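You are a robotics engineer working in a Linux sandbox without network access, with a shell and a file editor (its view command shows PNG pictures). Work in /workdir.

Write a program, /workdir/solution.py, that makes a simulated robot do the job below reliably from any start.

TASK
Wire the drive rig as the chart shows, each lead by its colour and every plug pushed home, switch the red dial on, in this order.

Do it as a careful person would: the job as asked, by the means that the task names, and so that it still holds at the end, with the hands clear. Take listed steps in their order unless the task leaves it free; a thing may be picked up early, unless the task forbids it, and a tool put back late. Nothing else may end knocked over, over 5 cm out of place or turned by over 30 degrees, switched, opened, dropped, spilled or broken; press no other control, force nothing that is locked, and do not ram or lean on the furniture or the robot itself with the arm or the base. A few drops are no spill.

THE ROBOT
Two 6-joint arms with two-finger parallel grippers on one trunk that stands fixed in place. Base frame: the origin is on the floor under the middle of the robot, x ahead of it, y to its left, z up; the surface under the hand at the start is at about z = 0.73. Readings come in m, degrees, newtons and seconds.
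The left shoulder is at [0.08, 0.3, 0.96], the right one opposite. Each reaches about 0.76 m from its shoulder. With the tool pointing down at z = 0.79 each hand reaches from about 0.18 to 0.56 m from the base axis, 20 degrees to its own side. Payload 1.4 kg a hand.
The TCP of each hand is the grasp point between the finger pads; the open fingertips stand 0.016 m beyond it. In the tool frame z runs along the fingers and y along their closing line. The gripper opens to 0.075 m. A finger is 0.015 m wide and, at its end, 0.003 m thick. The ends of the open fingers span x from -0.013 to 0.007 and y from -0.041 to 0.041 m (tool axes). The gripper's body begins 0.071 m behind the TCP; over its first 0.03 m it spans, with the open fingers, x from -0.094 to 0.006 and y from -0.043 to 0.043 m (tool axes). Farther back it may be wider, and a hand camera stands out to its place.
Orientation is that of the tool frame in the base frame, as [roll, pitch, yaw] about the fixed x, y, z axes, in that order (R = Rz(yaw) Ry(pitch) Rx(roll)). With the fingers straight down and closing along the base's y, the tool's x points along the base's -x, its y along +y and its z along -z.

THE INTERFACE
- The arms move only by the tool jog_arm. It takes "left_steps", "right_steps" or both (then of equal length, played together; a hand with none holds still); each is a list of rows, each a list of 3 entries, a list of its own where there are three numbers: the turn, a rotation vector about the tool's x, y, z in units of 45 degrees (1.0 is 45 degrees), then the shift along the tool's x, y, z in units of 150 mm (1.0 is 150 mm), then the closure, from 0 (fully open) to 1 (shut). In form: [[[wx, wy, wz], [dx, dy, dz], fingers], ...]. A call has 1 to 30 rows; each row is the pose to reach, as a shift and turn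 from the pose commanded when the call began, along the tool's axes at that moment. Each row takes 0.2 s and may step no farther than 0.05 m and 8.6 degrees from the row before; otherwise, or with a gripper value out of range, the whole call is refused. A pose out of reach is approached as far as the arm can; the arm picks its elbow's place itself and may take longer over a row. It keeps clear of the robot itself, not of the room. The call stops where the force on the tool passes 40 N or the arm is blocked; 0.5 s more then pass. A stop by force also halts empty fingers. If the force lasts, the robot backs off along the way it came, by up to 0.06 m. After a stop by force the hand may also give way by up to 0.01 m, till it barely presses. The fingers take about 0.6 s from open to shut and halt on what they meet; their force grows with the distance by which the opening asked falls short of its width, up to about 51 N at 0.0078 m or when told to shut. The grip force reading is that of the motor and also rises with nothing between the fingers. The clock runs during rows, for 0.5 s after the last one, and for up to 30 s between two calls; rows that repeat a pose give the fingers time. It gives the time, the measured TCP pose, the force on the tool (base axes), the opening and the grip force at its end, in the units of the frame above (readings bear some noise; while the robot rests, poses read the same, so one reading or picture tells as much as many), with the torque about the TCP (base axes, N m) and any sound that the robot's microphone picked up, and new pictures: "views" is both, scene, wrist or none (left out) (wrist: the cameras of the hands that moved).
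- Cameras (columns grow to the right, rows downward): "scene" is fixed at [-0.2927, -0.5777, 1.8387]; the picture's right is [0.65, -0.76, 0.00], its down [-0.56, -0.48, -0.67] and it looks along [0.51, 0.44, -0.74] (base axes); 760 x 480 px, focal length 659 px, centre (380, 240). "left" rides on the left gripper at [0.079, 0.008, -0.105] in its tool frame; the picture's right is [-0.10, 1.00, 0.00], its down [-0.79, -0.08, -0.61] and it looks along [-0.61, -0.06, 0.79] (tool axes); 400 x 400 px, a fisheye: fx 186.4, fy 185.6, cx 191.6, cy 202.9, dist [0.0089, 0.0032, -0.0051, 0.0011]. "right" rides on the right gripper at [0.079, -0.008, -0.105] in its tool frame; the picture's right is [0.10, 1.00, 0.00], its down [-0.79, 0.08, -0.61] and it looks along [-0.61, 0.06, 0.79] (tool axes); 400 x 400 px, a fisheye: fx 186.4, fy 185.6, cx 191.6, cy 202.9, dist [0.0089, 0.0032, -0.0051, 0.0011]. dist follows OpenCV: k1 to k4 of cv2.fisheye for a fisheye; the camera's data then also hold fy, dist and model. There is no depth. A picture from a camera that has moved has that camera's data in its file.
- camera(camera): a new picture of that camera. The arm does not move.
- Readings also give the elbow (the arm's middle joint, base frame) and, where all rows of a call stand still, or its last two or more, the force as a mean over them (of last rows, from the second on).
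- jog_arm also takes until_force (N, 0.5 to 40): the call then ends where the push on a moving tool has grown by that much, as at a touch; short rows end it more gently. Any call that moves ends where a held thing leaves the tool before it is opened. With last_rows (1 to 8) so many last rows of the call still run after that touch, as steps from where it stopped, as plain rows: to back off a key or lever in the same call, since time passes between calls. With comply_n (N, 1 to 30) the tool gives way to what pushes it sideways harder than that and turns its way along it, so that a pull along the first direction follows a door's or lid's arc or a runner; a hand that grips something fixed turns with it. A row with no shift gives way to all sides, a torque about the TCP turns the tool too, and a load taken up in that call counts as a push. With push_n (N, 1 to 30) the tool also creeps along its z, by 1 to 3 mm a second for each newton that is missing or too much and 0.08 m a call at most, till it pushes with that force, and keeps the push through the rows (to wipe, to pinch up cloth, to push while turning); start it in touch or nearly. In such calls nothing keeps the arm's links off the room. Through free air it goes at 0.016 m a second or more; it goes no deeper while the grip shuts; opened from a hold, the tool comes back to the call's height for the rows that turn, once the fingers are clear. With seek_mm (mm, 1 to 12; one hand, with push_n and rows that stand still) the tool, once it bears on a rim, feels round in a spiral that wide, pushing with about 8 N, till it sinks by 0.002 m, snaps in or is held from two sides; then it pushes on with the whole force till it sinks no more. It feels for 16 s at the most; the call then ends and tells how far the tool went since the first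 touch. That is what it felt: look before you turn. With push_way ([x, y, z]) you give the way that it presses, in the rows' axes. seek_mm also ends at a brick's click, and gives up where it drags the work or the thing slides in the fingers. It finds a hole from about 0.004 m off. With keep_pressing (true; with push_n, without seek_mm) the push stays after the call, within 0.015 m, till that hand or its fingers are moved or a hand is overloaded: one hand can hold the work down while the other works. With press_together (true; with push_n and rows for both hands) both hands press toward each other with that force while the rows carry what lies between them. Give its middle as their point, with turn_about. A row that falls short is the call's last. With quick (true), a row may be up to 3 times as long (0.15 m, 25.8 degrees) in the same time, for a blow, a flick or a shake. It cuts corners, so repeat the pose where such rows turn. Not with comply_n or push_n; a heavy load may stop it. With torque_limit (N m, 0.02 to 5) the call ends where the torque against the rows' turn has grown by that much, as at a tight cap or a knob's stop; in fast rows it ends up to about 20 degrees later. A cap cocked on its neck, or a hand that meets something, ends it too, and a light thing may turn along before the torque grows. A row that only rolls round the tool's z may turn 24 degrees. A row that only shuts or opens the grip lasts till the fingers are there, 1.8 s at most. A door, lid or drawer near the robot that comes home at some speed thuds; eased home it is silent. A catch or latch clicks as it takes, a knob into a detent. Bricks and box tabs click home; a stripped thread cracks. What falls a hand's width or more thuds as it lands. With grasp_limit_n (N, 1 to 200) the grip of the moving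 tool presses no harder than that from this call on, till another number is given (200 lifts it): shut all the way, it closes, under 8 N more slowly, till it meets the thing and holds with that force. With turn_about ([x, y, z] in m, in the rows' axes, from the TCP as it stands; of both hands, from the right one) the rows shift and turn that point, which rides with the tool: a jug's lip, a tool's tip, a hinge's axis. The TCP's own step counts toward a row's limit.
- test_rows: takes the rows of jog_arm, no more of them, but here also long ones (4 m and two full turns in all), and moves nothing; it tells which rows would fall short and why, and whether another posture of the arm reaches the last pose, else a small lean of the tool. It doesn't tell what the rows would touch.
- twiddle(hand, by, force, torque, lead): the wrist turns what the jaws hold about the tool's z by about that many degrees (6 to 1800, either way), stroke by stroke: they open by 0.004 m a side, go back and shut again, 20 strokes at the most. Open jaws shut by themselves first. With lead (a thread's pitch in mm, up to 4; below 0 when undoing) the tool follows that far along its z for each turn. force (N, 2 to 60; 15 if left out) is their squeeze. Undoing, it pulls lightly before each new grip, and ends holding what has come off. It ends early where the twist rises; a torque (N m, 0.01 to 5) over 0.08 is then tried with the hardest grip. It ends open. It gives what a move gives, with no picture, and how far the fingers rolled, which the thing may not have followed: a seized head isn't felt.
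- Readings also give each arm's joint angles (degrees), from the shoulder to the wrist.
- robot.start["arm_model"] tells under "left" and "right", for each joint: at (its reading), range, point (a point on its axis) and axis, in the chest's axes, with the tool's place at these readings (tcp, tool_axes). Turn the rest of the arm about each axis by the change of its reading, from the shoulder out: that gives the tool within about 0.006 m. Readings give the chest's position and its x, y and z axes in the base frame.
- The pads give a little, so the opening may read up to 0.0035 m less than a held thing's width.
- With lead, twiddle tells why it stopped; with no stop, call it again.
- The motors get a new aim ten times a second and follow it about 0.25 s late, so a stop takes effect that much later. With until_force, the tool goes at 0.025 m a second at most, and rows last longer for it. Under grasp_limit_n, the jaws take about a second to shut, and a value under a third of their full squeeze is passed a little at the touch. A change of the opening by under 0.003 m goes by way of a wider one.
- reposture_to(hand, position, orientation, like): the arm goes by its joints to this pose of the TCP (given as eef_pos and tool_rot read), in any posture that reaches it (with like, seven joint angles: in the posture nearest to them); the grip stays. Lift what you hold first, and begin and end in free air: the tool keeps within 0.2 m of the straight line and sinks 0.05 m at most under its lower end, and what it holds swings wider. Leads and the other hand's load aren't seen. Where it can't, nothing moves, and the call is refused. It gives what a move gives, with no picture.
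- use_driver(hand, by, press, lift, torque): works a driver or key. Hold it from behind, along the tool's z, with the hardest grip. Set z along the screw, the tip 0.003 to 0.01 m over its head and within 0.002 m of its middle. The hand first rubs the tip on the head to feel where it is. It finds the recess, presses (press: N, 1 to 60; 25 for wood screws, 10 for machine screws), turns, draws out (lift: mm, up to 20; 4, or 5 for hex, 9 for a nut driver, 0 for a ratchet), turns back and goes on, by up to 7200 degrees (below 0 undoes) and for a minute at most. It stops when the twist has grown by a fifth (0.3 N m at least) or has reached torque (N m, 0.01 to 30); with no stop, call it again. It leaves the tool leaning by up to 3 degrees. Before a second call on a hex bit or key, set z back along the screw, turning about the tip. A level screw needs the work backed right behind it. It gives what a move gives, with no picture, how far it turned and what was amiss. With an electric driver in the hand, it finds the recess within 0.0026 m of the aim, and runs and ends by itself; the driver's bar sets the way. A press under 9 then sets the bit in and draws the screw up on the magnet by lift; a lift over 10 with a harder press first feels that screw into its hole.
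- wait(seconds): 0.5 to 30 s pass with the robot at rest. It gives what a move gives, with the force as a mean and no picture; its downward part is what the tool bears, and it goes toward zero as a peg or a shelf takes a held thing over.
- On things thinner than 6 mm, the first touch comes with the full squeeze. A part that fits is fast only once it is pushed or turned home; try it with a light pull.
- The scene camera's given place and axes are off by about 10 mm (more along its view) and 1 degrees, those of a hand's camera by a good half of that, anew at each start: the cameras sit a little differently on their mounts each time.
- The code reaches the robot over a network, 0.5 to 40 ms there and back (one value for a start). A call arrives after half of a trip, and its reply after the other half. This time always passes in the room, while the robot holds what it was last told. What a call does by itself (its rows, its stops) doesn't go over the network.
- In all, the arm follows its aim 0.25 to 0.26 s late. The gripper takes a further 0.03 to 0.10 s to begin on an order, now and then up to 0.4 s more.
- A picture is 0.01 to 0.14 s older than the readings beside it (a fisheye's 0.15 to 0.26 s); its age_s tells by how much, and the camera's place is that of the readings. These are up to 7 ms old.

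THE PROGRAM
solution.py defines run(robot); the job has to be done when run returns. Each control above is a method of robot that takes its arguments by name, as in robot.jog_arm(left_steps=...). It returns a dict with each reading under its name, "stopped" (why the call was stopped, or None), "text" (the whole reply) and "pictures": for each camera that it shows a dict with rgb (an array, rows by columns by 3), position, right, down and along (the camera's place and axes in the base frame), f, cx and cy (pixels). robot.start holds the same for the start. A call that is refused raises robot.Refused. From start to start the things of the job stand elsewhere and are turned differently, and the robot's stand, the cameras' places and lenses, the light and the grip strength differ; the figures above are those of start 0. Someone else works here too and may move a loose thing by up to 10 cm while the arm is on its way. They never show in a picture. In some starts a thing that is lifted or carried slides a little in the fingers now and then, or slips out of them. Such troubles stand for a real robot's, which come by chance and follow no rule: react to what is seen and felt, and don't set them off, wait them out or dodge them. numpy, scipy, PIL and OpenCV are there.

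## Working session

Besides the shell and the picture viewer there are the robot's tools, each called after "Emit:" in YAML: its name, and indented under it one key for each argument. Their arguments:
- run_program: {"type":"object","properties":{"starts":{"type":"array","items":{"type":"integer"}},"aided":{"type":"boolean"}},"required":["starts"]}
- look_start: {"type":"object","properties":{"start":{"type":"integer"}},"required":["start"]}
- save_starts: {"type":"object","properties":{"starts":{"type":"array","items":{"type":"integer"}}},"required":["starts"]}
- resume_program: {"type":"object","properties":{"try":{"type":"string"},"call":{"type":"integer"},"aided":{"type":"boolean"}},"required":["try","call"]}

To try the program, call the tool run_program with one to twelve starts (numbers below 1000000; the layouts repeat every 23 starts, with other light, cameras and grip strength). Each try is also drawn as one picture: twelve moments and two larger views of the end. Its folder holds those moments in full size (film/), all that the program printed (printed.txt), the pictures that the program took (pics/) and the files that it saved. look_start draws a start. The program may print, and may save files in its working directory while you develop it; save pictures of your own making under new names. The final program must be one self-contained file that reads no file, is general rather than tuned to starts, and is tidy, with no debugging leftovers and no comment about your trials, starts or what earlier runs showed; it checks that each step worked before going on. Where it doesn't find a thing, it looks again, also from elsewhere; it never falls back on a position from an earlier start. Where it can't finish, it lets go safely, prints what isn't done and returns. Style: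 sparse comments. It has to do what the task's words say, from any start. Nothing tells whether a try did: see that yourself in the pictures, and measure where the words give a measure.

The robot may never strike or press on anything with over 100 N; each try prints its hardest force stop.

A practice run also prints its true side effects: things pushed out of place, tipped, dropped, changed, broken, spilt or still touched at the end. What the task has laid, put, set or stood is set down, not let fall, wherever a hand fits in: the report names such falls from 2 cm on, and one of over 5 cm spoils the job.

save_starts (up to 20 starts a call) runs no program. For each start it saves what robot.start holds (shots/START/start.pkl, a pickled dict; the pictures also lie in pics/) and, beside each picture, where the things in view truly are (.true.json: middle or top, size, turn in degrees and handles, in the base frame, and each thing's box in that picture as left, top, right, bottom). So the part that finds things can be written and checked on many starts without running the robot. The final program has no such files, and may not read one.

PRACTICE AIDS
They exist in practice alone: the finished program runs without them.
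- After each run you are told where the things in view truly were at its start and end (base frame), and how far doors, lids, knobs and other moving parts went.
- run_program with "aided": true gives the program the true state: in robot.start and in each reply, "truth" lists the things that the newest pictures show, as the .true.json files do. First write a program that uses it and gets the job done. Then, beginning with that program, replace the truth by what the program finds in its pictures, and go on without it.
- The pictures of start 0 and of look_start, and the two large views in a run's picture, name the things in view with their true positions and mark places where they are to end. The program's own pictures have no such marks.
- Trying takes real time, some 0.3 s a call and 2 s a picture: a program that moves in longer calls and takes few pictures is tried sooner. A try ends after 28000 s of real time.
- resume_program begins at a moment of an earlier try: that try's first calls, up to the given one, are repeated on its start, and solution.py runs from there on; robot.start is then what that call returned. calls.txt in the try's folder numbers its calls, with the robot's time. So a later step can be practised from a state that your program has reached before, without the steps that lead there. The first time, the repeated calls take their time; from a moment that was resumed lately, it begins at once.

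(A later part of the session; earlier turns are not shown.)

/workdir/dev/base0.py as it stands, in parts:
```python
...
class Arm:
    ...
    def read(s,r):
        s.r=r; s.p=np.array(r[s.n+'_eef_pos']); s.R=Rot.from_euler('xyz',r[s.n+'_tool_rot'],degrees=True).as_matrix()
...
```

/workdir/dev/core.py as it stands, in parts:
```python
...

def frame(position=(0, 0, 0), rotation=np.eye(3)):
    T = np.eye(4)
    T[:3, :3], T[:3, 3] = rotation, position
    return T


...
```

View /workdir/v/a.png

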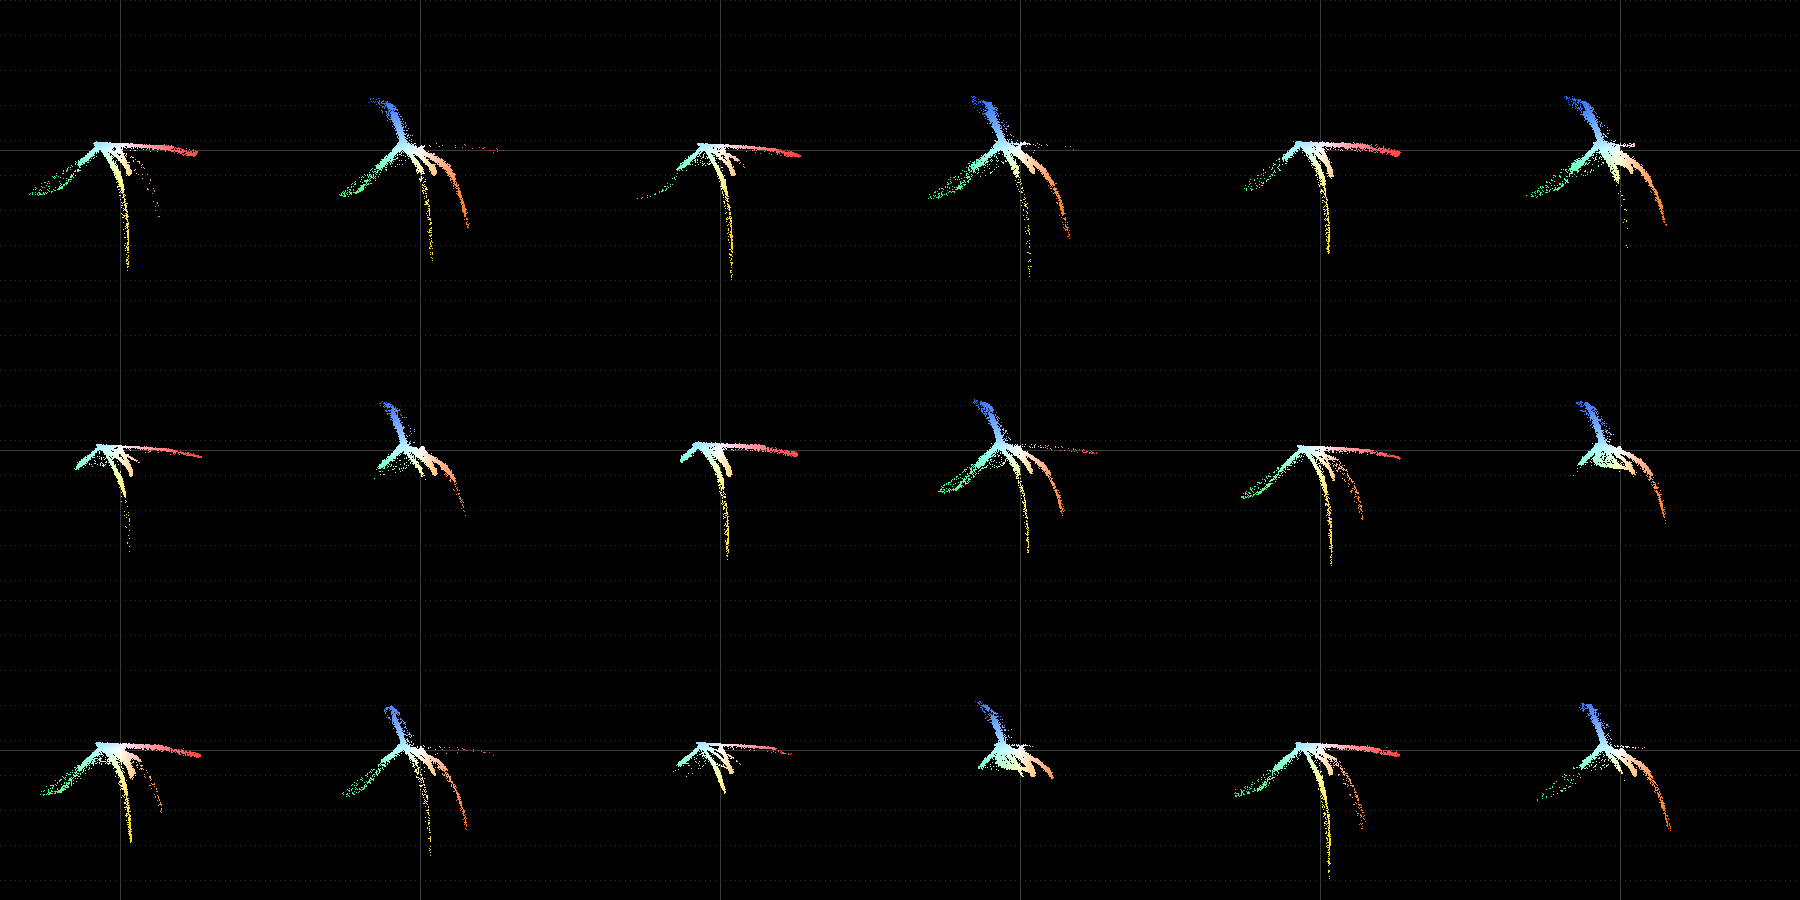

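View /workdir/v/b.png

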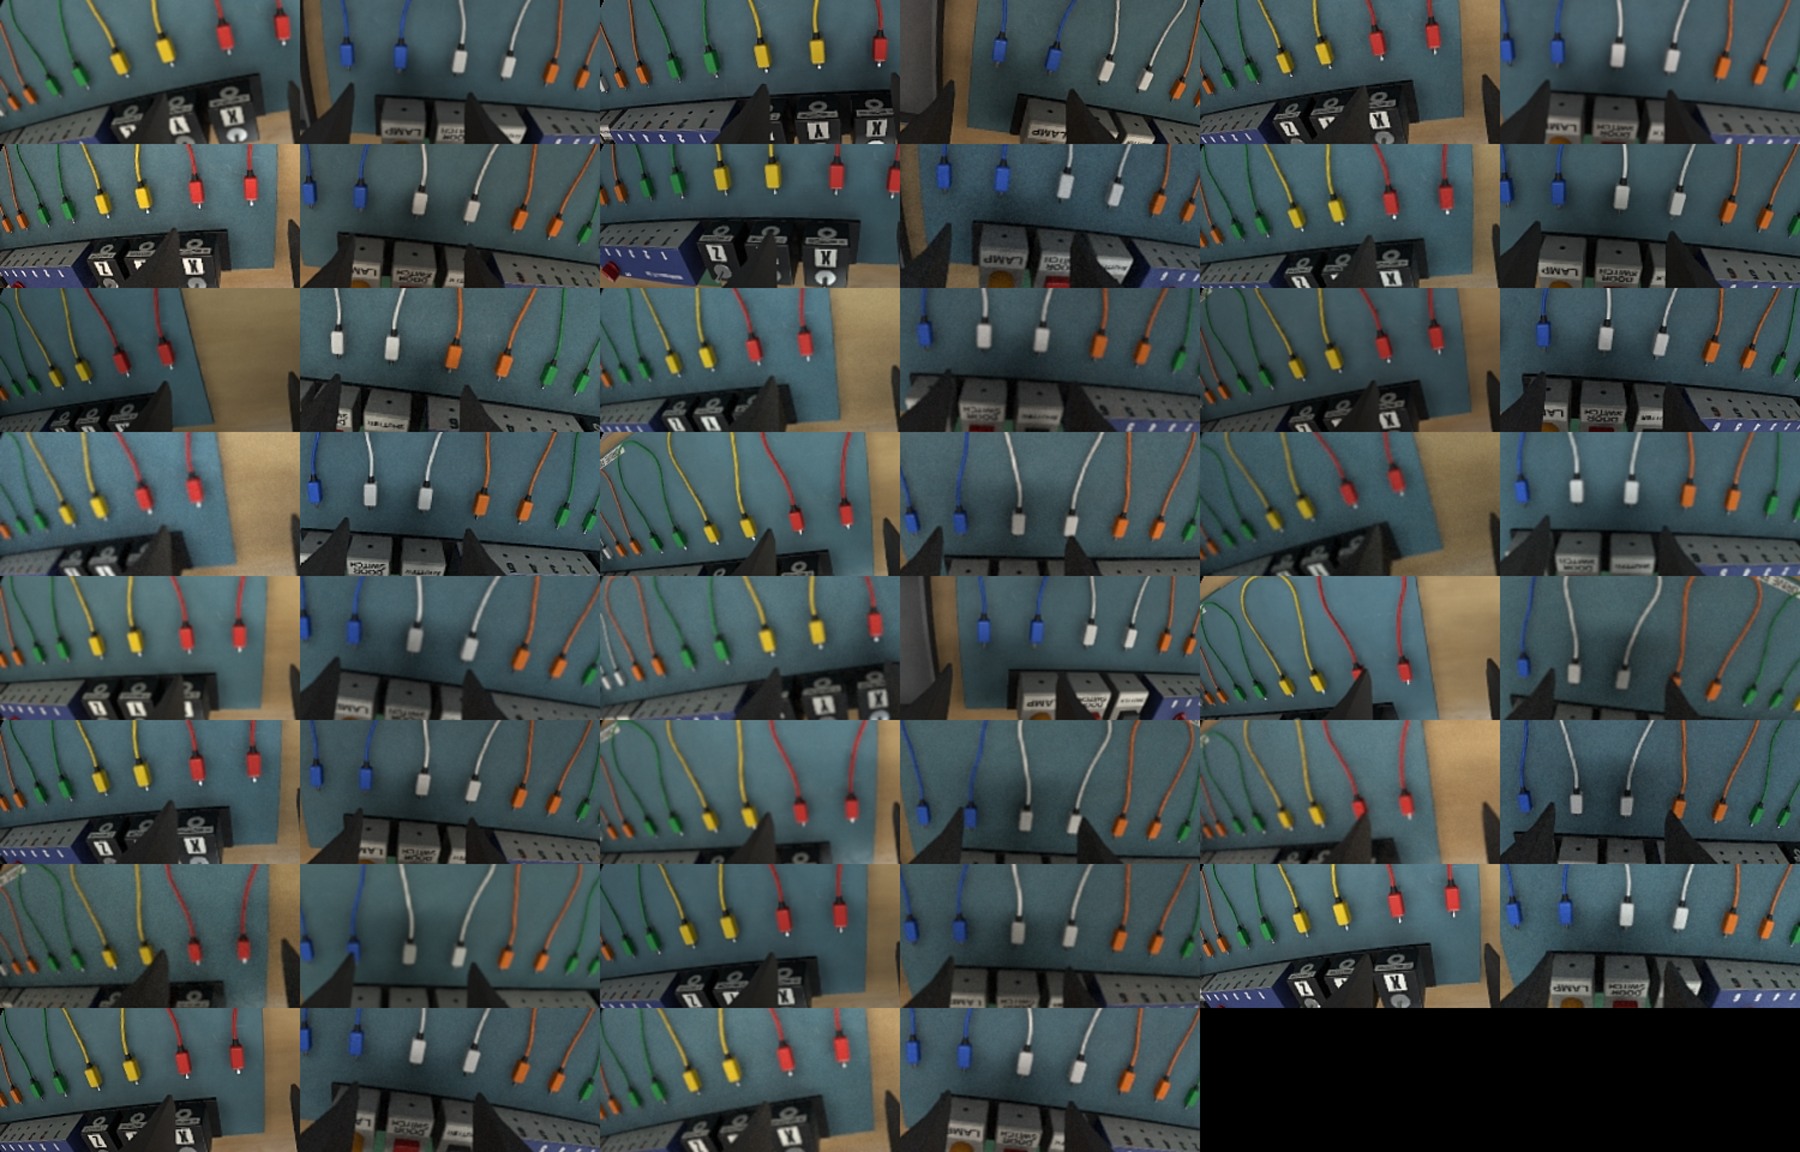

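```bash
cd /workdir; mkdir -p parts; cat > parts/a_base.py <<'E'
"""Wires the drive rig as its chart shows and then switches the red dial on.

All work is done in the rig's frame: origin on the mat under the middle of the socket wall, x into the
wall, y to the left, z up. Every hand picture is matched to a model of the rig, which tells where the
hand truly is. A plug's frame lies in the middle of its body, with x along the pin.
"""
import itertools
from collections import namedtuple

import cv2
import numpy as np
from scipy.optimize import linear_sum_assignment
from scipy.spatial.transform import Rotation

MM = 0.001
DEG = np.pi / 180
EX, EY, EZ = np.eye(3)

MAT_HEIGHT = 0.738
SOCKET_Z = 33.2 * MM
SOCKET_Y = {"X MOTOR": 0.295, "Y MOTOR": 0.230, "Z MOTOR": 0.165,
            "PORT 1": 0.090, "PORT 2": 0.054, "PORT 3": 0.018,
            "PORT 4": -0.018, "PORT 5": -0.054, "PORT 6": -0.090,
            "SHUTTER": -0.165, "DOOR SWITCH": -0.230, "LAMP": -0.295}
PLUG_HALF = np.array([13.2, 7.2, 7.2]) * MM
PLUG_ROUNDING = 1.7 * MM
PIN_LENGTH = 10 * MM
# Hue, its tolerance (degrees) and least saturation.
HUES = {"red": (-3, 13, 0.35), "orange": (23, 11, 0.55), "yellow": (52, 13, 0.45),
        "green": (138, 26, 0.38), "blue": (222, 13, 0.48)}
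COLOURS = list(HUES) + ["white"]
# One finger as the hand camera sees it, in the tool frame, with y counted from the pad.
FINGER = np.array([[-46.3, 0, -43.2], [-26.3, 0, -13.2], [-5.6, 0, 15.7], [7.1, 0, 14.9], [6.6, 2.5, 16.2],
                   [6.3, 7.6, -11.1], [6.1, 22.3, -46.1], [7.3, 23.4, -53.0]]) * MM


class Trouble(Exception):
    """A step did not work."""


# ---------------------------------------------------------------- geometry

def unit(v):
    return v / (np.linalg.norm(v, axis=-1, keepdims=True) + 1e-12)


def ramp(value, low, high):
    return np.clip((value - low) / (high - low), 0, 1)


def wrap(angle):
    return (angle + np.pi) % (2 * np.pi) - np.pi


def grid(*axes):
    return np.stack(np.meshgrid(*axes, indexing="ij"), -1).reshape(-1, len(axes)).astype(float)


def turn(vector):
    return cv2.Rodrigues(np.asarray(vector, float))[0]


def turn_vector(matrix):
    return Rotation.from_matrix(matrix).as_rotvec()


def frame(position=(0, 0, 0), rotation=np.eye(3)):
    T = np.eye(4)
    T[:3, :3], T[:3, 3] = rotation, position
    return T


def inverse(T):
    return frame(-T[:3, 3] @ T[:3, :3], T[:3, :3].T)


def apply(T, points):
    return np.asarray(points, float) @ T[:3, :3].T + T[:3, 3]


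def shifted(T, shift):
    return frame(T[:3, 3] + shift, T[:3, :3])


def nudged(T, step):
    return frame(T[:3, 3] + step[:3], turn(step[3:]) @ T[:3, :3])


def difference(A, B):
    return np.r_[A[:3, 3] - B[:3, 3], turn_vector(A[:3, :3] @ B[:3, :3].T)]


def heading(T):
    return np.arctan2(T[1, 0], T[0, 0])


def tool_axes(lean, yaw=0.0):
    """Fingers down, leaning forward by lean, and closing across the direction yaw."""
    return turn(yaw * EZ) @ turn(-lean * EY) @ np.diag([-1.0, 1, -1])


def solve(residuals, x, weights, spread, scale, rounds=3):
    """Robust Gauss-Newton fit under a prior of zero mean; gives the estimate and its covariance."""
    x, stiffness = np.array(x, float), np.linalg.inv(spread)
    for _ in range(rounds):
        r = residuals(x)
        J = np.stack([(residuals(x + 1e-5 * e) - r) / 1e-5 for e in np.eye(len(x))], 1)
        w = weights / (1 + (r / scale) ** 2) ** 2
        covariance = np.linalg.inv(J.T @ (J * w[:, None]) + stiffness)
        x -= covariance @ (J.T @ (w * r) + stiffness @ x)
    return x, covariance


E
cat > parts/b_vision.py <<'E'
# ---------------------------------------------------------------- pictures

BRIGHT, BLUISH, REDDISH, WARM = np.array([[1 / 3] * 3, [-0.7, -0.7, 1.4], [1, -0.5, -0.5], [0.7, 0, -0.7]])


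class View:
    """A fisheye picture; pose is the camera's in the rig's frame, covered is what the gripper hides."""

    def __init__(self, data):
        self.rgb = np.asarray(data["rgb"])
        self.smooth = cv2.GaussianBlur(self.rgb.astype(np.float32), (0, 0), 0.7)
        self.focal = np.array([data["f"], data.get("fy", data["f"])], float)
        self.centre = np.array([data["cx"], data["cy"]], float)
        self.dist = np.r_[np.asarray(data["dist"], float)[::-1], 1.0]
        axes = np.array([data["right"], data["down"], data["along"]], float).T
        self.given = frame(data["position"], Rotation.from_matrix(axes).as_matrix())
        self.pose = None
        self.covered = np.zeros(self.rgb.shape[:2], np.uint8)
        self.hue, self.saturation, self.value = cv2.split(cv2.cvtColor(self.smooth, cv2.COLOR_RGB2HSV))

    def project(self, points, pose=None):
        pose = self.pose if pose is None else pose
        p = (np.asarray(points, float) - pose[:3, 3]) @ pose[:3, :3]
        r = np.hypot(p[..., 0], p[..., 1]) + 1e-12
        angle = np.arctan2(r, p[..., 2])
        radius = angle * np.polyval(self.dist, np.minimum(angle, 1.4) ** 2)
        return self.centre + self.focal * p[..., :2] * (radius / r)[..., None]

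    def rays(self, pixels):
        p = (np.asarray(pixels, float) - self.centre) / self.focal
        angle = radius = np.linalg.norm(p, axis=-1, keepdims=True) + 1e-12
        for _ in range(3):
            angle = radius / np.polyval(self.dist, np.minimum(angle, 1.4) ** 2)
        return np.concatenate([p / radius * np.sin(angle), np.cos(angle)], -1) @ self.pose[:3, :3].T

    def on_level(self, pixels, z):
        rays, eye = self.rays(pixels), self.pose[:3, 3]
        return eye + rays * (z - eye[2]) / np.minimum(rays[..., 2:], -1e-3)

    def all_pixels(self):
        return np.stack(np.indices(self.covered.shape)[::-1], -1)

    def in_picture(self, pixels, margin=4):
        size = np.array(self.rgb.shape[1::-1])
        return ((pixels >= margin) & (pixels < size - 1 - margin)).all(-1) & (
            np.linalg.norm(pixels - self.centre, axis=-1) < 1.11 * self.focal[0] - margin)

    def shows(self, pixels):
        return self.in_picture(pixels) & (sample(self.covered, pixels) == 0)

    def tinted(self, hue, tolerance, saturation):
        off = np.abs((self.hue - hue + 180) % 360 - 180)
        return (ramp(off, tolerance + 3, tolerance - 3) * ramp(self.saturation, saturation - 0.08, saturation + 0.08)
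                * ramp(self.value, 20, 35))

    def coloured(self, colour):
        """How surely each pixel has a lead's colour, from 0 to 1."""
        if colour in HUES:
            return self.tinted(*HUES[colour])
        red = self.smooth[..., 0]
        ground = cv2.morphologyEx(cv2.medianBlur(red, 5), cv2.MORPH_OPEN, np.ones((35, 35), np.uint8))
        return ramp(self.saturation, 0.27, 0.17) * ramp(red / (ground + 10), 1.1, 1.4) * ramp(red, 40, 60)


def sample(image, pixels):
    shape = pixels.shape[:-1]
    if not pixels.size:
        return np.zeros(shape + image.shape[2:], image.dtype)
    places = pixels.reshape(shape[0], -1, 2).astype(np.float32)
    values = cv2.remap(image, places, None, cv2.INTER_LINEAR, borderMode=cv2.BORDER_REPLICATE)
    return values.reshape(shape + image.shape[2:])


def edge_normals(view, pose, points, along, across=None):
    """Pixels of points on edges, and the picture's directions across those edges."""
    pixels = view.project(points, pose)
    normals = unit(view.project(points + 1e-4 * along, pose) - pixels)[:, ::-1] * [1, -1]
    if across is not None:
        normals *= np.sign(((view.project(points + 1e-4 * across, pose) - pixels) * normals).sum(1))[:, None]
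    return pixels, normals


def find_edges(image, pixels, normals, channels, reach):
    """Place and height of the steepest rise of each channel mix along each normal."""
    steps = np.arange(-reach - 1.5, reach + 1.6, 0.5)
    profile = (sample(image, pixels[:, None] + steps[:, None] * normals[:, None]) * channels[..., None, :]).sum(-1)
    rise, steps = profile[:, 4:] - profile[:, :-4], steps[3:-3]
    before, here, after = rise[:, :-2], rise[:, 1:-1], rise[:, 2:]
    peaks = np.where((here >= before) & (here > after), np.maximum(here, 0), 0)
    at = np.arange(len(pixels)), (peaks * (1 - 0.6 * (steps / reach) ** 2)).argmax(1)
    bend = np.maximum(2 * here[at] - before[at] - after[at], 1e-6)
    offsets = steps[at[1]] + np.clip(0.25 * (after[at] - before[at]) / bend, -0.25, 0.25)
    return pixels + offsets[:, None] * normals, peaks[at]


# ---------------------------------------------------------------- the gripper in its own camera

def finger_outline(width):
    points, along = [], []
    for a, b, count in zip(FINGER[:-1], FINGER[1:], (5, 6, 4, 1, 7, 10, 3)):
        points += [a + (b - a) * (k + 0.5) / count + EY * width / 2 for k in range(count)]
        along += [unit(b - a)] * count
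    points, along = np.array(points[2:]), np.array(along[2:])
    return np.vstack([points, points * [1, -1, 1]]), np.vstack([along, along * [-1, 1, -1]])


def fit_mount(nominal, shots):
    """The camera's true pose in the tool frame, from pictures of the fingers at known openings."""
    shifts = grid(*[np.arange(-18, 18.1, 1.5) * MM] * 3)
    score = -5 * (shifts ** 2).sum(1)
    for view, width in shots:
        points, along = finger_outline(width)
        normals = edge_normals(view, nominal, points, along)[1]
        pixels, light = view.project(points - shifts[:, None], nominal), np.log(view.smooth.mean(2) + 10)
        score += np.clip(sample(light, pixels + 1.5 * normals) - sample(light, pixels - 1.5 * normals),
                         -0.1, 0.3).mean(1)
    x = np.r_[shifts[score.argmax()], 0, 0, 0]
    for reach in (3, 2, 1.5):
        edges, weights = [], []
        for view, width in shots:
            points, along = finger_outline(width)
            pixels, normals = edge_normals(view, nudged(nominal, x), points, along)
            found, strength = find_edges(view.smooth, pixels, normals, BRIGHT, reach)
            edges.append((view, points, found, normals))
            weights.append(4 * ramp(strength, 5, 15))
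        x, _ = solve(lambda x: np.concatenate([((v.project(p, nudged(nominal, x)) - f) * n).sum(1)
                                               for v, p, f, n in edges]),
                     x, np.concatenate(weights), np.diag(np.r_[6, 4, 6, 6, 6, 6] * MM) ** 2, reach / 2)
    return nudged(nominal, x)


def gripper_cover(view, mount, width):
    side = width / 2 + 0.027
    body = [[0.007, side, -0.05], [0.007, 0, -0.05], [0.007, -side, -0.05], [0, -0.05, -0.09],
            [-0.015, -0.03, -0.12], [-0.015, -0.03, -0.2], [-0.015, 0.03, -0.2], [-0.015, 0.03, -0.12], [0, 0.05, -0.09]]
    cover = np.zeros(view.rgb.shape[:2], np.uint8)
    for outline in (body, FINGER + EY * width / 2, (FINGER + EY * width / 2) * [1, -1, 1]):
        cv2.fillPoly(cover, [view.project(outline, mount).round().astype(np.int32)], 1)
    return cover


# ---------------------------------------------------------------- the rig

Marks = namedtuple("Marks", "points along across facing channels")


def rig_marks():
    """Points on the rig's clear edges (drawn in mm); across points to the side where the channel is higher."""
    marks, hole = [], SOCKET_Z / MM

    def line(a, b, across, count, facing, channel=BRIGHT):
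        a, b = np.array(a, float), np.array(b, float)
        for k in range(count):
            marks.append(((a + (b - a) * (k + 0.5) / count) * MM, unit(b - a), across, facing, channel))

    def circle(centre, radius, u, v, sign, count, gap=0):
        for angle in (gap + (np.arange(count) + 0.5) / count * (360 - 2 * gap)) * DEG:
            out, facing = np.cos(angle) * u + np.sin(angle) * v, np.cross(u, v)
            marks.append(((centre + radius * out) * MM, np.cross(facing, out), sign * out, facing, BRIGHT))

    def box(centre, u, half_u, half_y, sign, count_u, count_y):
        for side in (-1, 1):
            for a, b, count in ((half_u * u, half_y * EY, count_u), (half_y * EY, half_u * u, count_y)):
                line(centre - 0.8 * a + side * b, centre + 0.8 * a + side * b, sign * side * unit(b), count,
                     np.cross(u, EY))

    line([0.6, -335, 0], [0.6, 335, 0], -EZ, 45, -EX)
    line([-244.6, -390, 0], [-244.6, 390, 0], -EX, 30, EZ, WARM)
    line([0, -118, 9.5], [0, 118, 9.5], EZ, 30, -EX)
    line([0, -118, 71.3], [0, 118, 71.3], EZ, 30, -EX, BLUISH)
    line([66.5, -118, 71.3], [66.5, 118, 71.3], -EX, 20, EZ, BLUISH)
    line([0, 91.3, 48], [0, 91.3, 58], EY, 2, -EX)
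    line([0, 86.9, 48], [0, 86.9, 58], -EY, 2, -EX)
    line([32.4, -243, 57.8], [32.4, -217, 57.8], EZ, 4, -EX, REDDISH)
    line([56.4, -243, 71.3], [56.4, -217, 71.3], -EX, 4, EZ, REDDISH)
    line([32.4, -178, 57.8], [32.4, -152, 57.8], -EZ, 4, -EX)
    for side in (-1, 1):
        line([0, side * 118.7, 10], [0, side * 118.7, 55], -side * EY, 8, -EX)
        line([-240, side * 399, 0], [40, side * 399, 0], side * EY, 10, EZ, WARM)
        line([32.4, side * 14.4 - 230, 60], [32.4, side * 14.4 - 230, 68], -side * EY, 2, -side * EY, REDDISH)
    for y in (90, 54, 18, -18, -54, -90, -165, -230, -295):
        circle(np.array([0, y, hole]), 3.1, EZ, EY, 1, 8)
    for y in (54, 18, -54, -90):
        box(np.array([0, y, 57.3]), EZ, 9.3, 4.9, 1, 2, 1)
        box(np.array([12.9, y, 71.3]), EX, 6.8, 3.5, -1, 2, 1)
    for y in (165, 230, 295):
        circle(np.array([0, y, hole]), 10.6, EZ, EY, -1, 12, gap=40)
        circle(np.array([0, y, hole]), 4.4, EZ, EY, 1, 8)
        circle(np.array([44.1, y, 60]), 11.8, EX, EY, -1, 8)
        box(np.array([16.1, y, 57.8]), EX, 12.6, 11.2, -1, 3, 3)
        line([0, y - 20, 55], [0, y + 20, 55], -EZ, 5, -EX)
        line([0, -y - 21, 9.7], [0, -y + 21, 9.7], EZ, 6, -EX)
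        line([0, -y - 21, 56.5], [0, -y + 21, 56.5], EZ, 3, -EX)
        line([26, -y - 20, 57.8], [26, -y + 20, 57.8], -EX, 4, EZ)
        for side in (-1, 1):
            line([0, y + side * 10, 43.5], [0, y + side * 21, 43.5], EZ, 2, -EX)
            line([0, y + side * 22.4, 44], [0, y + side * 22.4, 53], -side * EY, 2, -EX)
            line([1.8, side * 26 - y, 11], [1.8, side * 26 - y, 35], -side * EY, 4, -side * EY)
    return Marks(*(np.array(column, float) for column in zip(*marks)))


MARKS = rig_marks()
RIG_BLOCKS = np.array([[[3, -117, 0], [64, 117, 68]], [[33, -77, 70], [59, -48, 92]], [[33, -307, 58], [55, -283, 92]]]
                      + [[[3, y - 22, 0], [61, y + 22, 55]] for y in (295, 230, 165, -165, -230, -295)]) * MM


def behind(blocks, eye, points):
    """Which points the axis-parallel blocks hide from the eye."""
    way = eye - points + 1e-9
    a, b = (blocks[:, None, 0] - points) / way, (blocks[:, None, 1] - points) / way
    enter, leave = np.minimum(a, b).max(-1), np.maximum(a, b).min(-1)
    return ((leave > enter) & (leave > 0) & (enter < 1)).any(0)


def search_rig(views):
    """The rig's rough pose in the base frame, from the colours of its faces; views are posed in that frame."""
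    sides = [y + d for y in (0.165, 0.23, 0.295) for d in (-0.019, 0.019)]
    faces = [grid([0.03, 0.058], np.linspace(-0.112, 0.112, 12), [0.071]),
             np.vstack([grid([0], np.linspace(-0.112, 0.112, 12), [0.02]), grid([0], -np.array(sides), [0.02, 0.045])]),
             np.vstack([grid([0], sides, [0.02]), grid([0], np.linspace(-0.33, 0.33, 20), [0.004]),
                        grid([0.01], [-0.13, -0.1975, -0.2625, 0.13], [0.008])]),
             grid([-0.012, -0.03], np.linspace(-0.385, 0.385, 14), [0])]
    looks = [[view.tinted(230, 14, 0.3), ramp(view.saturation, 0.25, 0.15) * ramp(view.value, 45, 65),
              ramp(view.value, 55, 35), view.tinted(192, 22, 0.2)] for view in views]

    def score(poses):
        total = 0
        cos, sin = np.cos(poses[:, 2:]), np.sin(poses[:, 2:])
        for index, p in enumerate(faces):
            points = np.stack([poses[:, :1] + cos * p[:, 0] - sin * p[:, 1], poses[:, 1:2] + sin * p[:, 0] + cos * p[:, 1],
                               0 * cos + MAT_HEIGHT + p[:, 2]], -1)
            for view, look in zip(views, looks):
                pixels = view.project(points)
                total = total + ((sample(look[index], pixels) - 0.4) * view.shows(pixels)).sum(1)
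        return total

    poses = grid(np.arange(0.36, 0.7, 0.012), np.arange(-0.3, 0.3, 0.015), np.arange(-15, 16, 3) * DEG)
    poses = poses[score(poses).argmax()] + grid(np.arange(-12, 13, 3) * MM, np.arange(-21, 22, 3) * MM,
                                                np.arange(-3, 3.1, 0.5) * DEG)
    x, y, yaw = poses[np.argsort(score(poses))[-10:]].mean(0)
    return frame([x, y, MAT_HEIGHT], turn(yaw * EZ))


def match_rig(view, tool, mount, spread, hidden, wide):
    """Correction to the tool's pose that lays the rig's edges on the picture, its covariance and the share that fits."""
    camera = tool @ mount
    to_eye = camera[:3, 3] - MARKS.points
    pixels = view.project(MARKS.points, camera)
    seen = (view.in_picture(pixels) & (sample(hidden, pixels) == 0) & (np.linalg.norm(to_eye, axis=1) < 0.42)
            & ((unit(to_eye) * MARKS.facing).sum(1) > 0.22 * (1 - np.abs(MARKS.facing[:, 1])))
            & ~behind(RIG_BLOCKS, camera[:3, 3], MARKS.points))
    if seen.sum() < 50:
        return np.zeros(6), spread, 0.0
    points, along, across, _, channels = (column[seen] for column in MARKS)

    def seen_at(x):
        return view.project(points, nudged(tool, x) @ mount)

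    x = np.zeros(6)
    if wide:
        pixels, normals = edge_normals(view, camera, points, along, across)
        slopes = np.stack([(seen_at(1e-5 * e) - pixels) / 1e-5 for e in np.eye(6)])
        random, scatter = np.random.default_rng(0), 1.5 * spread
        for blur in (3, 3, 2, 2, 1.5, 1):
            light = cv2.GaussianBlur(np.log(view.smooth + 15), (0, 0), 0.6 * blur)
            tries = random.multivariate_normal(x, scatter, 800)
            moved = pixels + np.tensordot(tries, slopes, 1)
            rise = ((sample(light, moved + blur * normals) - sample(light, moved - blur * normals)) * channels).sum(-1)
            best = tries[np.argsort(np.clip(rise, -0.2, 0.3).sum(1))[-25:]]
            x, scatter = best.mean(0), 1.5 * np.cov(best.T) + 0.02 * scatter
    for reach in (4, 2.5, 1.5, 1.5):
        pixels, normals = edge_normals(view, nudged(tool, x) @ mount, points, along, across)
        found, strength = find_edges(view.smooth, pixels, normals, channels, reach)
        x, covariance = solve(lambda x: ((seen_at(x) - found) * normals).sum(1), x, 2 * ramp(strength, 4, 16),
                              spread, reach / 2)
    fits = (strength > 6) & (np.abs(((seen_at(x) - found) * normals).sum(1)) < 0.7)
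    upright = np.abs(across[:, 1]) > 0.7
    return x, covariance, min(fits.mean(), (fits[upright].sum() + 1) / (upright.sum() + 3) + 0.1)


E
cat > parts/c_plugs.py <<'E'
# ---------------------------------------------------------------- plugs

def plug_outline(eye):
    """Points on the outline of a plug's body as seen from eye, their edges' directions and the way outward."""
    core, outline = PLUG_HALF - PLUG_ROUNDING, []
    for axis, count in enumerate((7, 5, 5)):
        i, j = (axis + 1) % 3, (axis + 2) % 3
        for side_i, side_j in itertools.product((-1, 1), repeat=2):
            if (side_i * eye[i] > core[i]) != (side_j * eye[j] > core[j]):
                for share in np.linspace(-0.8, 0.8, count):
                    point = np.roll([share, side_i, side_j], axis) * core
                    out = unit(np.cross(np.eye(3)[axis], point - eye))
                    out *= np.sign(out @ point)
                    outline.append((point + PLUG_ROUNDING * out, np.eye(3)[axis], out))
    return (np.array(column) for column in zip(*outline))


def overlap(view, evidence, poses):
    """For each pose of a plug, the evidence summed over its body's image, and that image's area."""
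    centres = view.project(poses[:, :3, 3])
    arms = poses[:, :3, :3].transpose(0, 2, 1) * (PLUG_HALF - 0.4 * MM)[:, None]
    arms = (view.project(poses[:, None, :3, 3] + arms) - view.project(poses[:, None, :3, 3] - arms)) / 2
    normals = unit(arms[..., ::-1] * [1, -1])
    widths = np.abs(normals @ arms.transpose(0, 2, 1)).sum(2)
    size = np.abs(arms).sum(1).max()
    step = max(size / 14, 0.7)
    low, high = centres.min(0) - size, centres.max(0) + size
    pixels = grid(np.arange(low[0], high[0], step), np.arange(low[1], high[1], step))
    depth = (normals @ pixels.T - normals @ centres[..., None]).astype(np.float32)
    inside = np.clip(0.5 - (np.abs(depth) - widths[..., None].astype(np.float32)).max(1) / step, 0, 1)
    return inside @ sample(evidence, pixels) * step ** 2, inside.sum(1) * step ** 2


def fit_plug(view, coloured, pose, spread):
    """Refines a plug's pose on the edges of its body; spread is in the plug's own axes."""
    def placed(x):
        return pose @ frame(x[:3], turn(x[3:]))

    x = np.zeros(6)
    for reach in (3, 2, 1.5, 1.5):
        camera = inverse(placed(x)) @ view.pose
        points, along, out = plug_outline(camera[:3, 3])
        pixels, normals = edge_normals(view, camera, points, along, -out)
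        inner, outer = pixels + 2 * normals, pixels - (reach + 0.5) * normals
        channels = 0.6 * unit(sample(view.smooth, inner) - sample(view.smooth, outer))
        found, strength = find_edges(view.smooth, pixels, normals, channels, reach)
        step = sample(coloured, found + 2 * normals) - sample(coloured, found - 2.5 * normals)
        free = ~behind(np.array([[[-24, -3.6, -3.6], [-13, 3.6, 3.6]]]) * MM, camera[:3, 3], points)
        free &= view.shows(pixels + 2 * normals)
        weights = 4 * ramp(strength, 4, 14) * ramp(step, -0.2, 0.5) * free

        def residuals(x):
            return ((view.project(apply(placed(x), points)) - found) * normals).sum(1)

        x, _ = solve(residuals, x, weights, np.diag(spread) ** 2, reach / 2)
    return placed(x), (weights * (np.abs(residuals(x)) < 0.8)).sum() / (4 * max(free.sum(), 8))


def tail_evidence(view, coloured, pose):
    """How well a dark sleeve and a cord show behind a plug."""
    fan = np.array([[[-21 - r * np.cos(a), r * np.sin(a), -0.1 * r] for r in (4, 7, 10, 13, 16)]
                    for a in np.arange(-36, 37, 9) * DEG]) * MM
    cord = sample(coloured, view.project(apply(pose, fan))).mean(1).max()
    sleeve = view.project(apply(pose, np.array([[-16, 0, 1], [-18, 0, 1], [-20, 0, 1]]) * MM))
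    body = sample(view.value, view.project(apply(pose, np.array([[-6, 0, 7], [0, 0, 7], [6, 0, 7]]) * MM))).mean()
    return cord + 0.5 * ramp(sample(view.value, sleeve).mean() / body, 0.8, 0.4)


def find_plugs(view, colour, taken=()):
    """Poses of the plugs of one colour that lie loose, each with a score; taken are sockets that hold one."""
    coloured, pixels, eye = view.coloured(colour), view.all_pixels(), view.pose[:3, 3]
    ground = view.on_level(pixels, 0.008)
    distance = np.linalg.norm(ground - eye, axis=-1)
    known = view.shows(pixels) & (distance < 0.42) & ((ground[..., 0] < -0.002) | (np.abs(ground[..., 1]) > 0.35))
    for socket in taken:
        known &= plug_cover(view, seated(socket), view.pose) == 0
    coloured = coloured * known
    solid = cv2.morphologyEx((coloured > 0.4).astype(np.uint8), cv2.MORPH_CLOSE, np.ones((2, 2), np.uint8))
    thickness = cv2.distanceTransform(solid, cv2.DIST_L2, 5) * distance / view.focal[0]
    peaks = (thickness > 0.0052) & (thickness >= cv2.dilate(thickness, np.ones((13, 13), np.uint8)) - 0.0008)
    centres = cv2.connectedComponentsWithStats(peaks.astype(np.uint8))[3][1:]
    evidence, plugs = (2 * coloured - known).astype(np.float32), []
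    for centre in sorted(centres, key=lambda c: -sample(thickness, c[None])[0])[:8]:
        spot = view.on_level(centre, 0.0075)
        poses = np.array([frame(spot + [x, y, 0], turn(yaw * EZ)) for x, y, yaw in
                          grid(np.arange(-4, 5, 2) * MM, np.arange(-4, 5, 2) * MM, np.arange(0, 180, 12) * DEG)])
        pose = poses[overlap(view, evidence, poses)[0].argmax()]
        pose = max(pose, pose @ frame(rotation=turn(np.pi * EZ)), key=lambda p: tail_evidence(view, coloured, p))
        pose, fit = fit_plug(view, coloured, pose, np.r_[4 * MM, 4 * MM, 0.4 * MM, 3 * DEG, 2 * DEG, 15 * DEG])
        inside, area = overlap(view, evidence, pose[None])
        filled, tail = inside[0] / area[0], tail_evidence(view, coloured, pose)
        if filled > 0.35 and fit > 0.35:
            plugs.append((filled + fit + 0.5 * tail, pose))
    kept = []
    for score, pose in sorted(plugs, key=lambda plug: -plug[0]):
        if all(np.linalg.norm(pose[:3, 3] - other[:3, 3]) > 0.014 for _, other in kept):
            kept.append((score, pose))
    return kept


def plug_cover(view, pose, camera, margin=1.5 * MM):
    corners = view.project(apply(pose, grid(*[[-1, 1]] * 3) * (PLUG_HALF + margin)), camera)
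    cover = np.zeros(view.rgb.shape[:2], np.uint8)
    return cv2.fillConvexPoly(cover, cv2.convexHull(corners.round().astype(np.int32)), 1)


def seated(socket):
    return frame([-PLUG_HALF[0], SOCKET_Y[socket], SOCKET_Z])


E
cat > dev/t1.py <<'E'
import sys,pickle,json,time; sys.path.insert(0,'/workdir/dev')
exec(''.join(open(f'parts/{p}.py').read() for p in('a_base','b_vision','c_plugs')))
np.set_printoptions(precision=1,suppress=True,linewidth=200)
FG,MOUNT,NOM=pickle.load(open('dev/fing.pkl','rb'))
PY=dict(red=(.367,.303),yellow=(.233,.169),green=(.099,.035),orange=(-.035,-.099),white=(-.169,-.233),blue=(-.303,-.367))
E=[]
for s in range(23):
    d=pickle.load(open(f'shots/{s}/start.pkl','rb')); V={};M={}; t0=time.time()
    for h in('left','right'):
        v=V[h]=View(d['pictures'][h]); M[h]=fit_mount(NOM[h],[(v,.075)]); v.covered=gripper_cover(v,M[h],.075); v.pose=v.given@inverse(NOM[h])@M[h]
    rig=search_rig(list(V.values())); t1=time.time()
    T=[t['centre'] for t in json.load(open(f'shots/{s}/pics/000_left.true.json'))['things'] if t['name'] in('yellow plug','white plug')]
    out=f"{s} {np.round((apply(rig,[-.0585,0,0])-np.mean(T,0))[:2]*1000)}"
    for h,v in V.items():
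        tool=inverse(rig)@v.given@inverse(NOM[h])
        x,C,q=match_rig(v,tool,M[h],np.diag([.008]*3+[.03]*3)**2,cv2.dilate(v.covered,np.ones((7,7),np.uint8)),True)
        v.pose=nudged(tool,x)@M[h]; out+=f" | {x*[1e3,1e3,1e3,57,57,57]} q={q:.2f} "
        for c in COLOURS:
            for sc,p in find_plugs(v,c):
                e=np.r_[p[0,3]*1e3+58.8,min((p[1,3]-np.array(PY[c]))*1e3,key=abs),heading(p)/DEG]
                if np.abs(e).max()>12: out+=f'\n    BAD {c} {sc:.2f} {p[:3,3]*1000} {e} d={np.linalg.norm(p[:3,3]-v.pose[:3,3]):.2f} '
                else: E.append(np.r_[e,sc]); out+=c[0]
    print(out,'%.1f %.1f'%(t1-t0,time.time()-t1))
np.set_printoptions(precision=2);print(np.mean(E,0),np.std(E,0),np.min(E,0))
E
python3 dev/t1.py
```

```text
0 [ 7. -1.] | [-2.4 -0.8  0.2  1.  -3.4 -1.2] q=0.92 rryygg | [19.1 -0.6  1.5 -0.6  2.3  1.4] q=0.89 oobbww
    BAD white 1.96 [-234.3 -440.8    7.5] [-175.5 -207.8  178.5] d=0.30  0.8 1.4
1 [35. 39.] | [ 47.2 -19.    1.3  -0.5   1.3  -2.9] q=0.77 r
    BAD red 2.53 [-59.  239.3   7.5] [ -0.2 -63.7   4.1] d=0.26 oy
    BAD yellow 2.30 [-59.7 102.9   7.4] [ -0.9 -66.1  -4.6] d=0.27 g
    BAD green 2.61 [-60.3 -31.8   7.5] [ -1.5 -66.8  -1. ] d=0.34  | [ 3.1 43.4  0.6 -2.2  1.2 -1.6] q=0.89 obb
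    BAD white 1.87 [-225.7 -454.     7.5] [-166.9 -221.  -179.8] d=0.27 
    BAD white 1.80 [-218.  -511.4    7.5] [-159.2 -278.4  -38.1] d=0.30  0.7 1.4
2 [4. 0.] | [ 9.4 -0.2  0.3  2.  -0.7  0.6] q=0.97 rryygg | [ 3.3  0.4  1.8 -0.2  1.4 -0.2] q=0.90 oogbbww 0.8 1.3
3 [5. 0.] | [22.4  0.3  1.3 -1.   0.4 -0.3] q=0.98 rryygg | [-5.4  2.4  1.2  0.3 -1.6 -0.1] q=0.94 oogbbw
    BAD white 2.09 [-230.6  -15.6    7.5] [-171.8  153.4   88.7] d=0.35 w 0.7 1.4
4 [-5. -0.] | [-8.   0.4 -0.3 -1.6 -2.   6.9] q=0.94 rryygg | [0.4 0.4 0.6 0.7 0.2 0.5] q=0.90 oogbbww
    BAD white 1.85 [-149.3 -448.8    7.5] [ -90.5 -215.8    1.2] d=0.28 
    BAD white 1.58 [-160.2 -502.9    7.5] [-101.4 -269.9 -133.9] d=0.31  0.8 1.4
5 [-6.  2.] | [-1.9  2.5  1.  -0.6 -0.6 -0.2] q=0.96 rryygg | [-6.8  2.3  0.6 -0.7 -1.4 -0.7] q=0.94 oogbbww 0.8 1.3
6 [18. 37.] | [20.3 29.2 18.8  3.8 -1.8 -2. ] q=0.55 rryy | [ 7.4 39.4  1.2 -3.3  2.2 -2.2] q=0.83 ooyggbbw
    BAD white 2.12 [-230.6   15.6    7.5] [-171.8  184.6   87.7] d=0.30 
    BAD white 2.07 [-230.4   -9.     7.4] [-171.6  160.   -91. ] d=0.29 w
    BAD white 1.48 [  55.8 -353.1    7.5] [ 114.6 -120.1 -178.6] d=0.38  0.8 1.7
7 [-6.  1.] | [-10.8   0.6   1.7  -0.6   1.4   1.6] q=0.87 rryyg | [-0.2  1.6  1.5 -0.1  0.1 -1. ] q=0.87 ooggbbww
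    BAD white 1.88 [-161.  -463.9    7.5] [-102.2 -230.9  177.9] d=0.35 
    BAD white 1.55 [  39.1 -461.     7.5] [  97.9 -228.     2.6] d=0.40  0.8 1.4
8 [-3. -1.] | [ 3.9 -0.2  1.3  0.   0.5 -4.9] q=0.93 rryyg | [-4.1 -0.   1.2  2.9 -0.9  0.6] q=0.94 oogbbww
    BAD white 1.80 [-230.7  -18.     7.5] [-171.9  151.    86.7] d=0.34  0.8 1.2
9 [ 7. -3.] | [ 9.  -2.5  1.2 -0.8 -0.7 -0.8] q=0.64 rryyg | [ 7.6 -2.5  0.8  0.4  2.   0.4] q=0.95 ooggbbw
    BAD white 2.12 [-230.3   -1.     7.5] [-171.5  168.   -91.9] d=0.32 
    BAD white 1.92 [-230.5   19.6    7.5] [-171.7  188.6   89.6] d=0.33 
    BAD white 1.71 [  22.6 -452.3    7.5] [  81.4 -219.3    0.6] d=0.40  0.7 1.5
10 [10.  9.] | [ 5.6  9.3  0.9 -1.5  0.9 -1.4] q=0.97 rryyg
    BAD white 0.92 [-232.2   43.2    7.5] [-173.4  212.2   85.3] d=0.41  | [14.   7.7  0.9 -0.9 -0.  -2.3] q=0.90 oogbb
    BAD white 2.33 [-231.6   -4.9    7.5] [-172.8  164.1   87.7] d=0.33 
    BAD white 2.02 [-223.8 -454.3    7.5] [-165.  -221.3 -179.6] d=0.31 
    BAD white 1.80 [  32.8 -456.8    7.5] [  91.6 -223.8    0.1] d=0.39  0.7 1.7
11 [6. 3.] | [ 0.7  1.5  2.1  2.9 -2.8 -3.8] q=0.69 rry
    BAD yellow 1.81 [-58.4 166.5   7.5] [  0.4  -2.5 -14. ] d=0.37 g | [12.1  2.9  1.7 -0.8  3.2 -1.7] q=0.92 ooggbbww
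    BAD white 2.20 [-230.1   -3.2    7.5] [-171.3  165.8   87.7] d=0.32 
    BAD white 2.10 [-230.2  -17.2    7.5] [-171.4  151.8   88. ] d=0.31 
    BAD white 1.73 [  25.5 -457.3    7.5] [  84.3 -224.3   -0.9] d=0.41  0.8 1.4
12 [15.  8.] | [41.7 11.3  0.9 -1.6 -1.4  0.2] q=0.83 rryyg | [-1.1  9.8  1.4 -1.5 -0.4 -1.3] q=0.83 oogbbww
    BAD white 1.64 [-232.1  -29.2    7.4] [-173.3  139.8  -97.5] d=0.32  0.8 1.4
13 [-24. -64.] | [-52.2   7.8  -0.8  -0.6   4.7   2.3] q=0.46 r
    BAD red 2.40 [-55.8 429.8   7.5] [ 3.  62.8  8.9] d=0.28 
    BAD orange 1.67 [-57.4  31.9   7.5] [ 1.4 66.9  0.8] d=0.40 
    BAD yellow 2.60 [-56.5 297.7   7.4] [ 2.3 64.7 -3.2] d=0.27 yg
    BAD green 2.45 [-57.2 165.9   7.4] [ 1.6 66.9 -1.2] d=0.32 
    BAD white 2.18 [-226.3   87.7    7.5] [-167.5  256.7   91.8] d=0.36 
    BAD white 2.03 [-226.9   60.8    7.5] [-168.1  229.8   92.4] d=0.38 
    BAD white 1.98 [-226.2  111.2    7.5] [-167.4  280.2   93.7] d=0.35 
    BAD white 1.91 [ 90.7 364.2   7.5] [149.5 533.2 -75.1] d=0.34 
    BAD white 1.84 [ 50.1 362.8   7.5] [108.9 531.8  93.6] d=0.32 
    BAD white 1.30 [ 64.5 364.1   7.5] [ 123.3  533.1 -133.4] d=0.33 
    BAD white 1.20 [ 34.7 362.    7.5] [ 93.5 531.  -39.9] d=0.31  | [2.  2.5 2.9 4.2 0.7 2.8] q=0.39 ob
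    BAD blue 2.39 [ -60.2 -235.5    7.5] [-1.4 67.5  6.6] d=0.28 w
    BAD white 1.93 [-224.7 -376.3    7.5] [-165.9 -143.3 -179.7] d=0.27 
    BAD white 1.89 [-217.8 -433.     7.5] [-159.  -200.   -40.2] d=0.30  0.8 1.9
14 [13. 68.] | [27.2 16.7  5.4  0.8 -3.5 -3.1] q=0.18 ry
    BAD yellow 2.07 [-58.4 117.2   7.5] [  0.4 -51.8  -4.4] d=0.38 
    BAD white 1.58 [-294.1  200.1    7.5] [-235.3  369.1  -85.2] d=0.30  | [ 4.4  6.7 -1.3 -1.   0.5 -1.1] q=0.61 o
    BAD green 2.56 [-57.5 -32.9   7.5] [  1.3 -67.9  -2.2] d=0.37 g
    BAD blue 2.45 [ -57.1 -429.3    7.4] [  1.7 -62.3  -1.3] d=0.33 bw
    BAD white 2.43 [ -56.3 -298.5    7.5] [  2.5 -65.5   0.1] d=0.29 
    BAD white 2.23 [-229.   -57.7    7.6] [-170.2  111.3   85.6] d=0.32 
    BAD white 1.11 [-313.9 -116.6    7.5] [-255.1   52.4  120.4] d=0.30  0.8 1.4
15 [ 3. -1.] | [ 4.8 -0.5  0.4 -1.8 -1.6  1.6] q=0.95 rryygg | [4.  0.2 1.3 0.6 0.5 0.7] q=0.92 oogbbw
    BAD white 2.28 [-230.8   -2.4    7.5] [-172.   166.6   86.9] d=0.37 w
    BAD white 2.09 [-230.6  -17.9    7.5] [-171.8  151.1   87.5] d=0.36  1.0 1.6
16 [4. 3.] | [ 1.1  1.8  1.8  0.2 -1.2  2. ] q=0.89 rryyg
    BAD white 1.51 [-287.3  203.6    7.5] [-228.5  372.6   88.8] d=0.29 
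    BAD white 1.18 [-233.7   43.1    7.6] [-174.9  212.1   79.4] d=0.39  | [ 8.3  2.1  1.5 -0.6  2.  -0.7] q=0.91 oogbbw
    BAD white 2.04 [-233.6 -455.3    7.5] [-174.8 -222.3 -177.6] d=0.31 
    BAD white 1.71 [  24.6 -456.2    7.5] [  83.4 -223.2    0.6] d=0.39  0.9 1.6
17 [-11.   6.] | [-6.9  4.4  4.1 -1.1  0.7 -0.1] q=0.74 rryy | [-8.5  6.4  1.3 -0.9 -2.4 -1.1] q=0.92 ooggbbww
    BAD white 2.01 [-231.8   13.3    7.5] [-173.   182.3   87.6] d=0.32  0.9 1.6
18 [-23.   6.] | [-33.7   3.    4.3  -2.   -1.2   3.6] q=0.83 rryyg
    BAD white 1.83 [-288.5  209.3    7.5] [-229.7  378.3  100.6] d=0.31  | [-9.7  5.1  2.   2.9 -0.9  0.8] q=0.83 oogbb
    BAD white 2.31 [-231.9    7.6    7.6] [-173.1  176.6   85.8] d=0.36 
    BAD white 2.28 [-232.   -17.2    7.5] [-173.2  151.8   86.5] d=0.34 w
    BAD white 1.96 [-232.4   23.4    7.6] [-173.6  192.4   97.5] d=0.37 
    BAD white 1.74 [  33.2 -447.2    7.5] [  92.  -214.2    0.8] d=0.39  0.8 1.4
19 [-16.   2.] | [-12.    2.6   0.9   0.9  -1.1   2.3] q=0.95 rryygg | [-15.8   2.5   1.5  -0.4  -2.5  -2.5] q=0.84 oogbbw
    BAD white 2.17 [-231.3  -18.3    7.5] [-172.5  150.7   86.5] d=0.34 w
    BAD white 1.53 [  17.8 -451.5    7.5] [  76.6 -218.5    1.9] d=0.37  0.8 1.3
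20 [-22.  -6.] | [-36.6  -2.3  -3.8  -1.9  -0.    2.2] q=0.90 rryygg | [-8.5 -3.2  0.8  0.5 -2.8  0.2] q=0.93 oogbbww
    BAD white 1.55 [  35.5 -464.9    7.5] [  94.3 -231.9 -179.6] d=0.37  0.8 1.4
21 [  5. -27.] | [ 22.4 -25.1   0.1  -0.8  -2.9  -2.5] q=0.98 rryyg | [ -2.7 -26.    1.5   0.2  -0.7   0. ] q=0.82 oogbbww 0.8 1.2
22 [17. 35.] | [ 36.2 -25.7   2.7   1.3  -0.7  -5.7] q=0.37 
    BAD red 2.64 [-59.7 237.9   7.4] [ -0.9 -65.1  -2.4] d=0.26 r
    BAD yellow 2.55 [-59.8 101.9   7.4] [ -1.  -67.1  -4.7] d=0.32 yg
    BAD green 1.60 [-59.7 -31.7   7.6] [ -0.9 -66.7   3.9] d=0.42  | [-1.6 36.8  1.1 -1.6 -0.5 -1. ] q=0.84 oogbbww
    BAD white 1.47 [-171.7 -484.4    7.5] [-112.9 -251.4 -117.7] d=0.33  0.7 1.3
[ 0.1  -0.09 -0.56  2.37] [0.93 1.49 3.65 0.25] [ -8.22  -6.18 -11.79   1.72]
```

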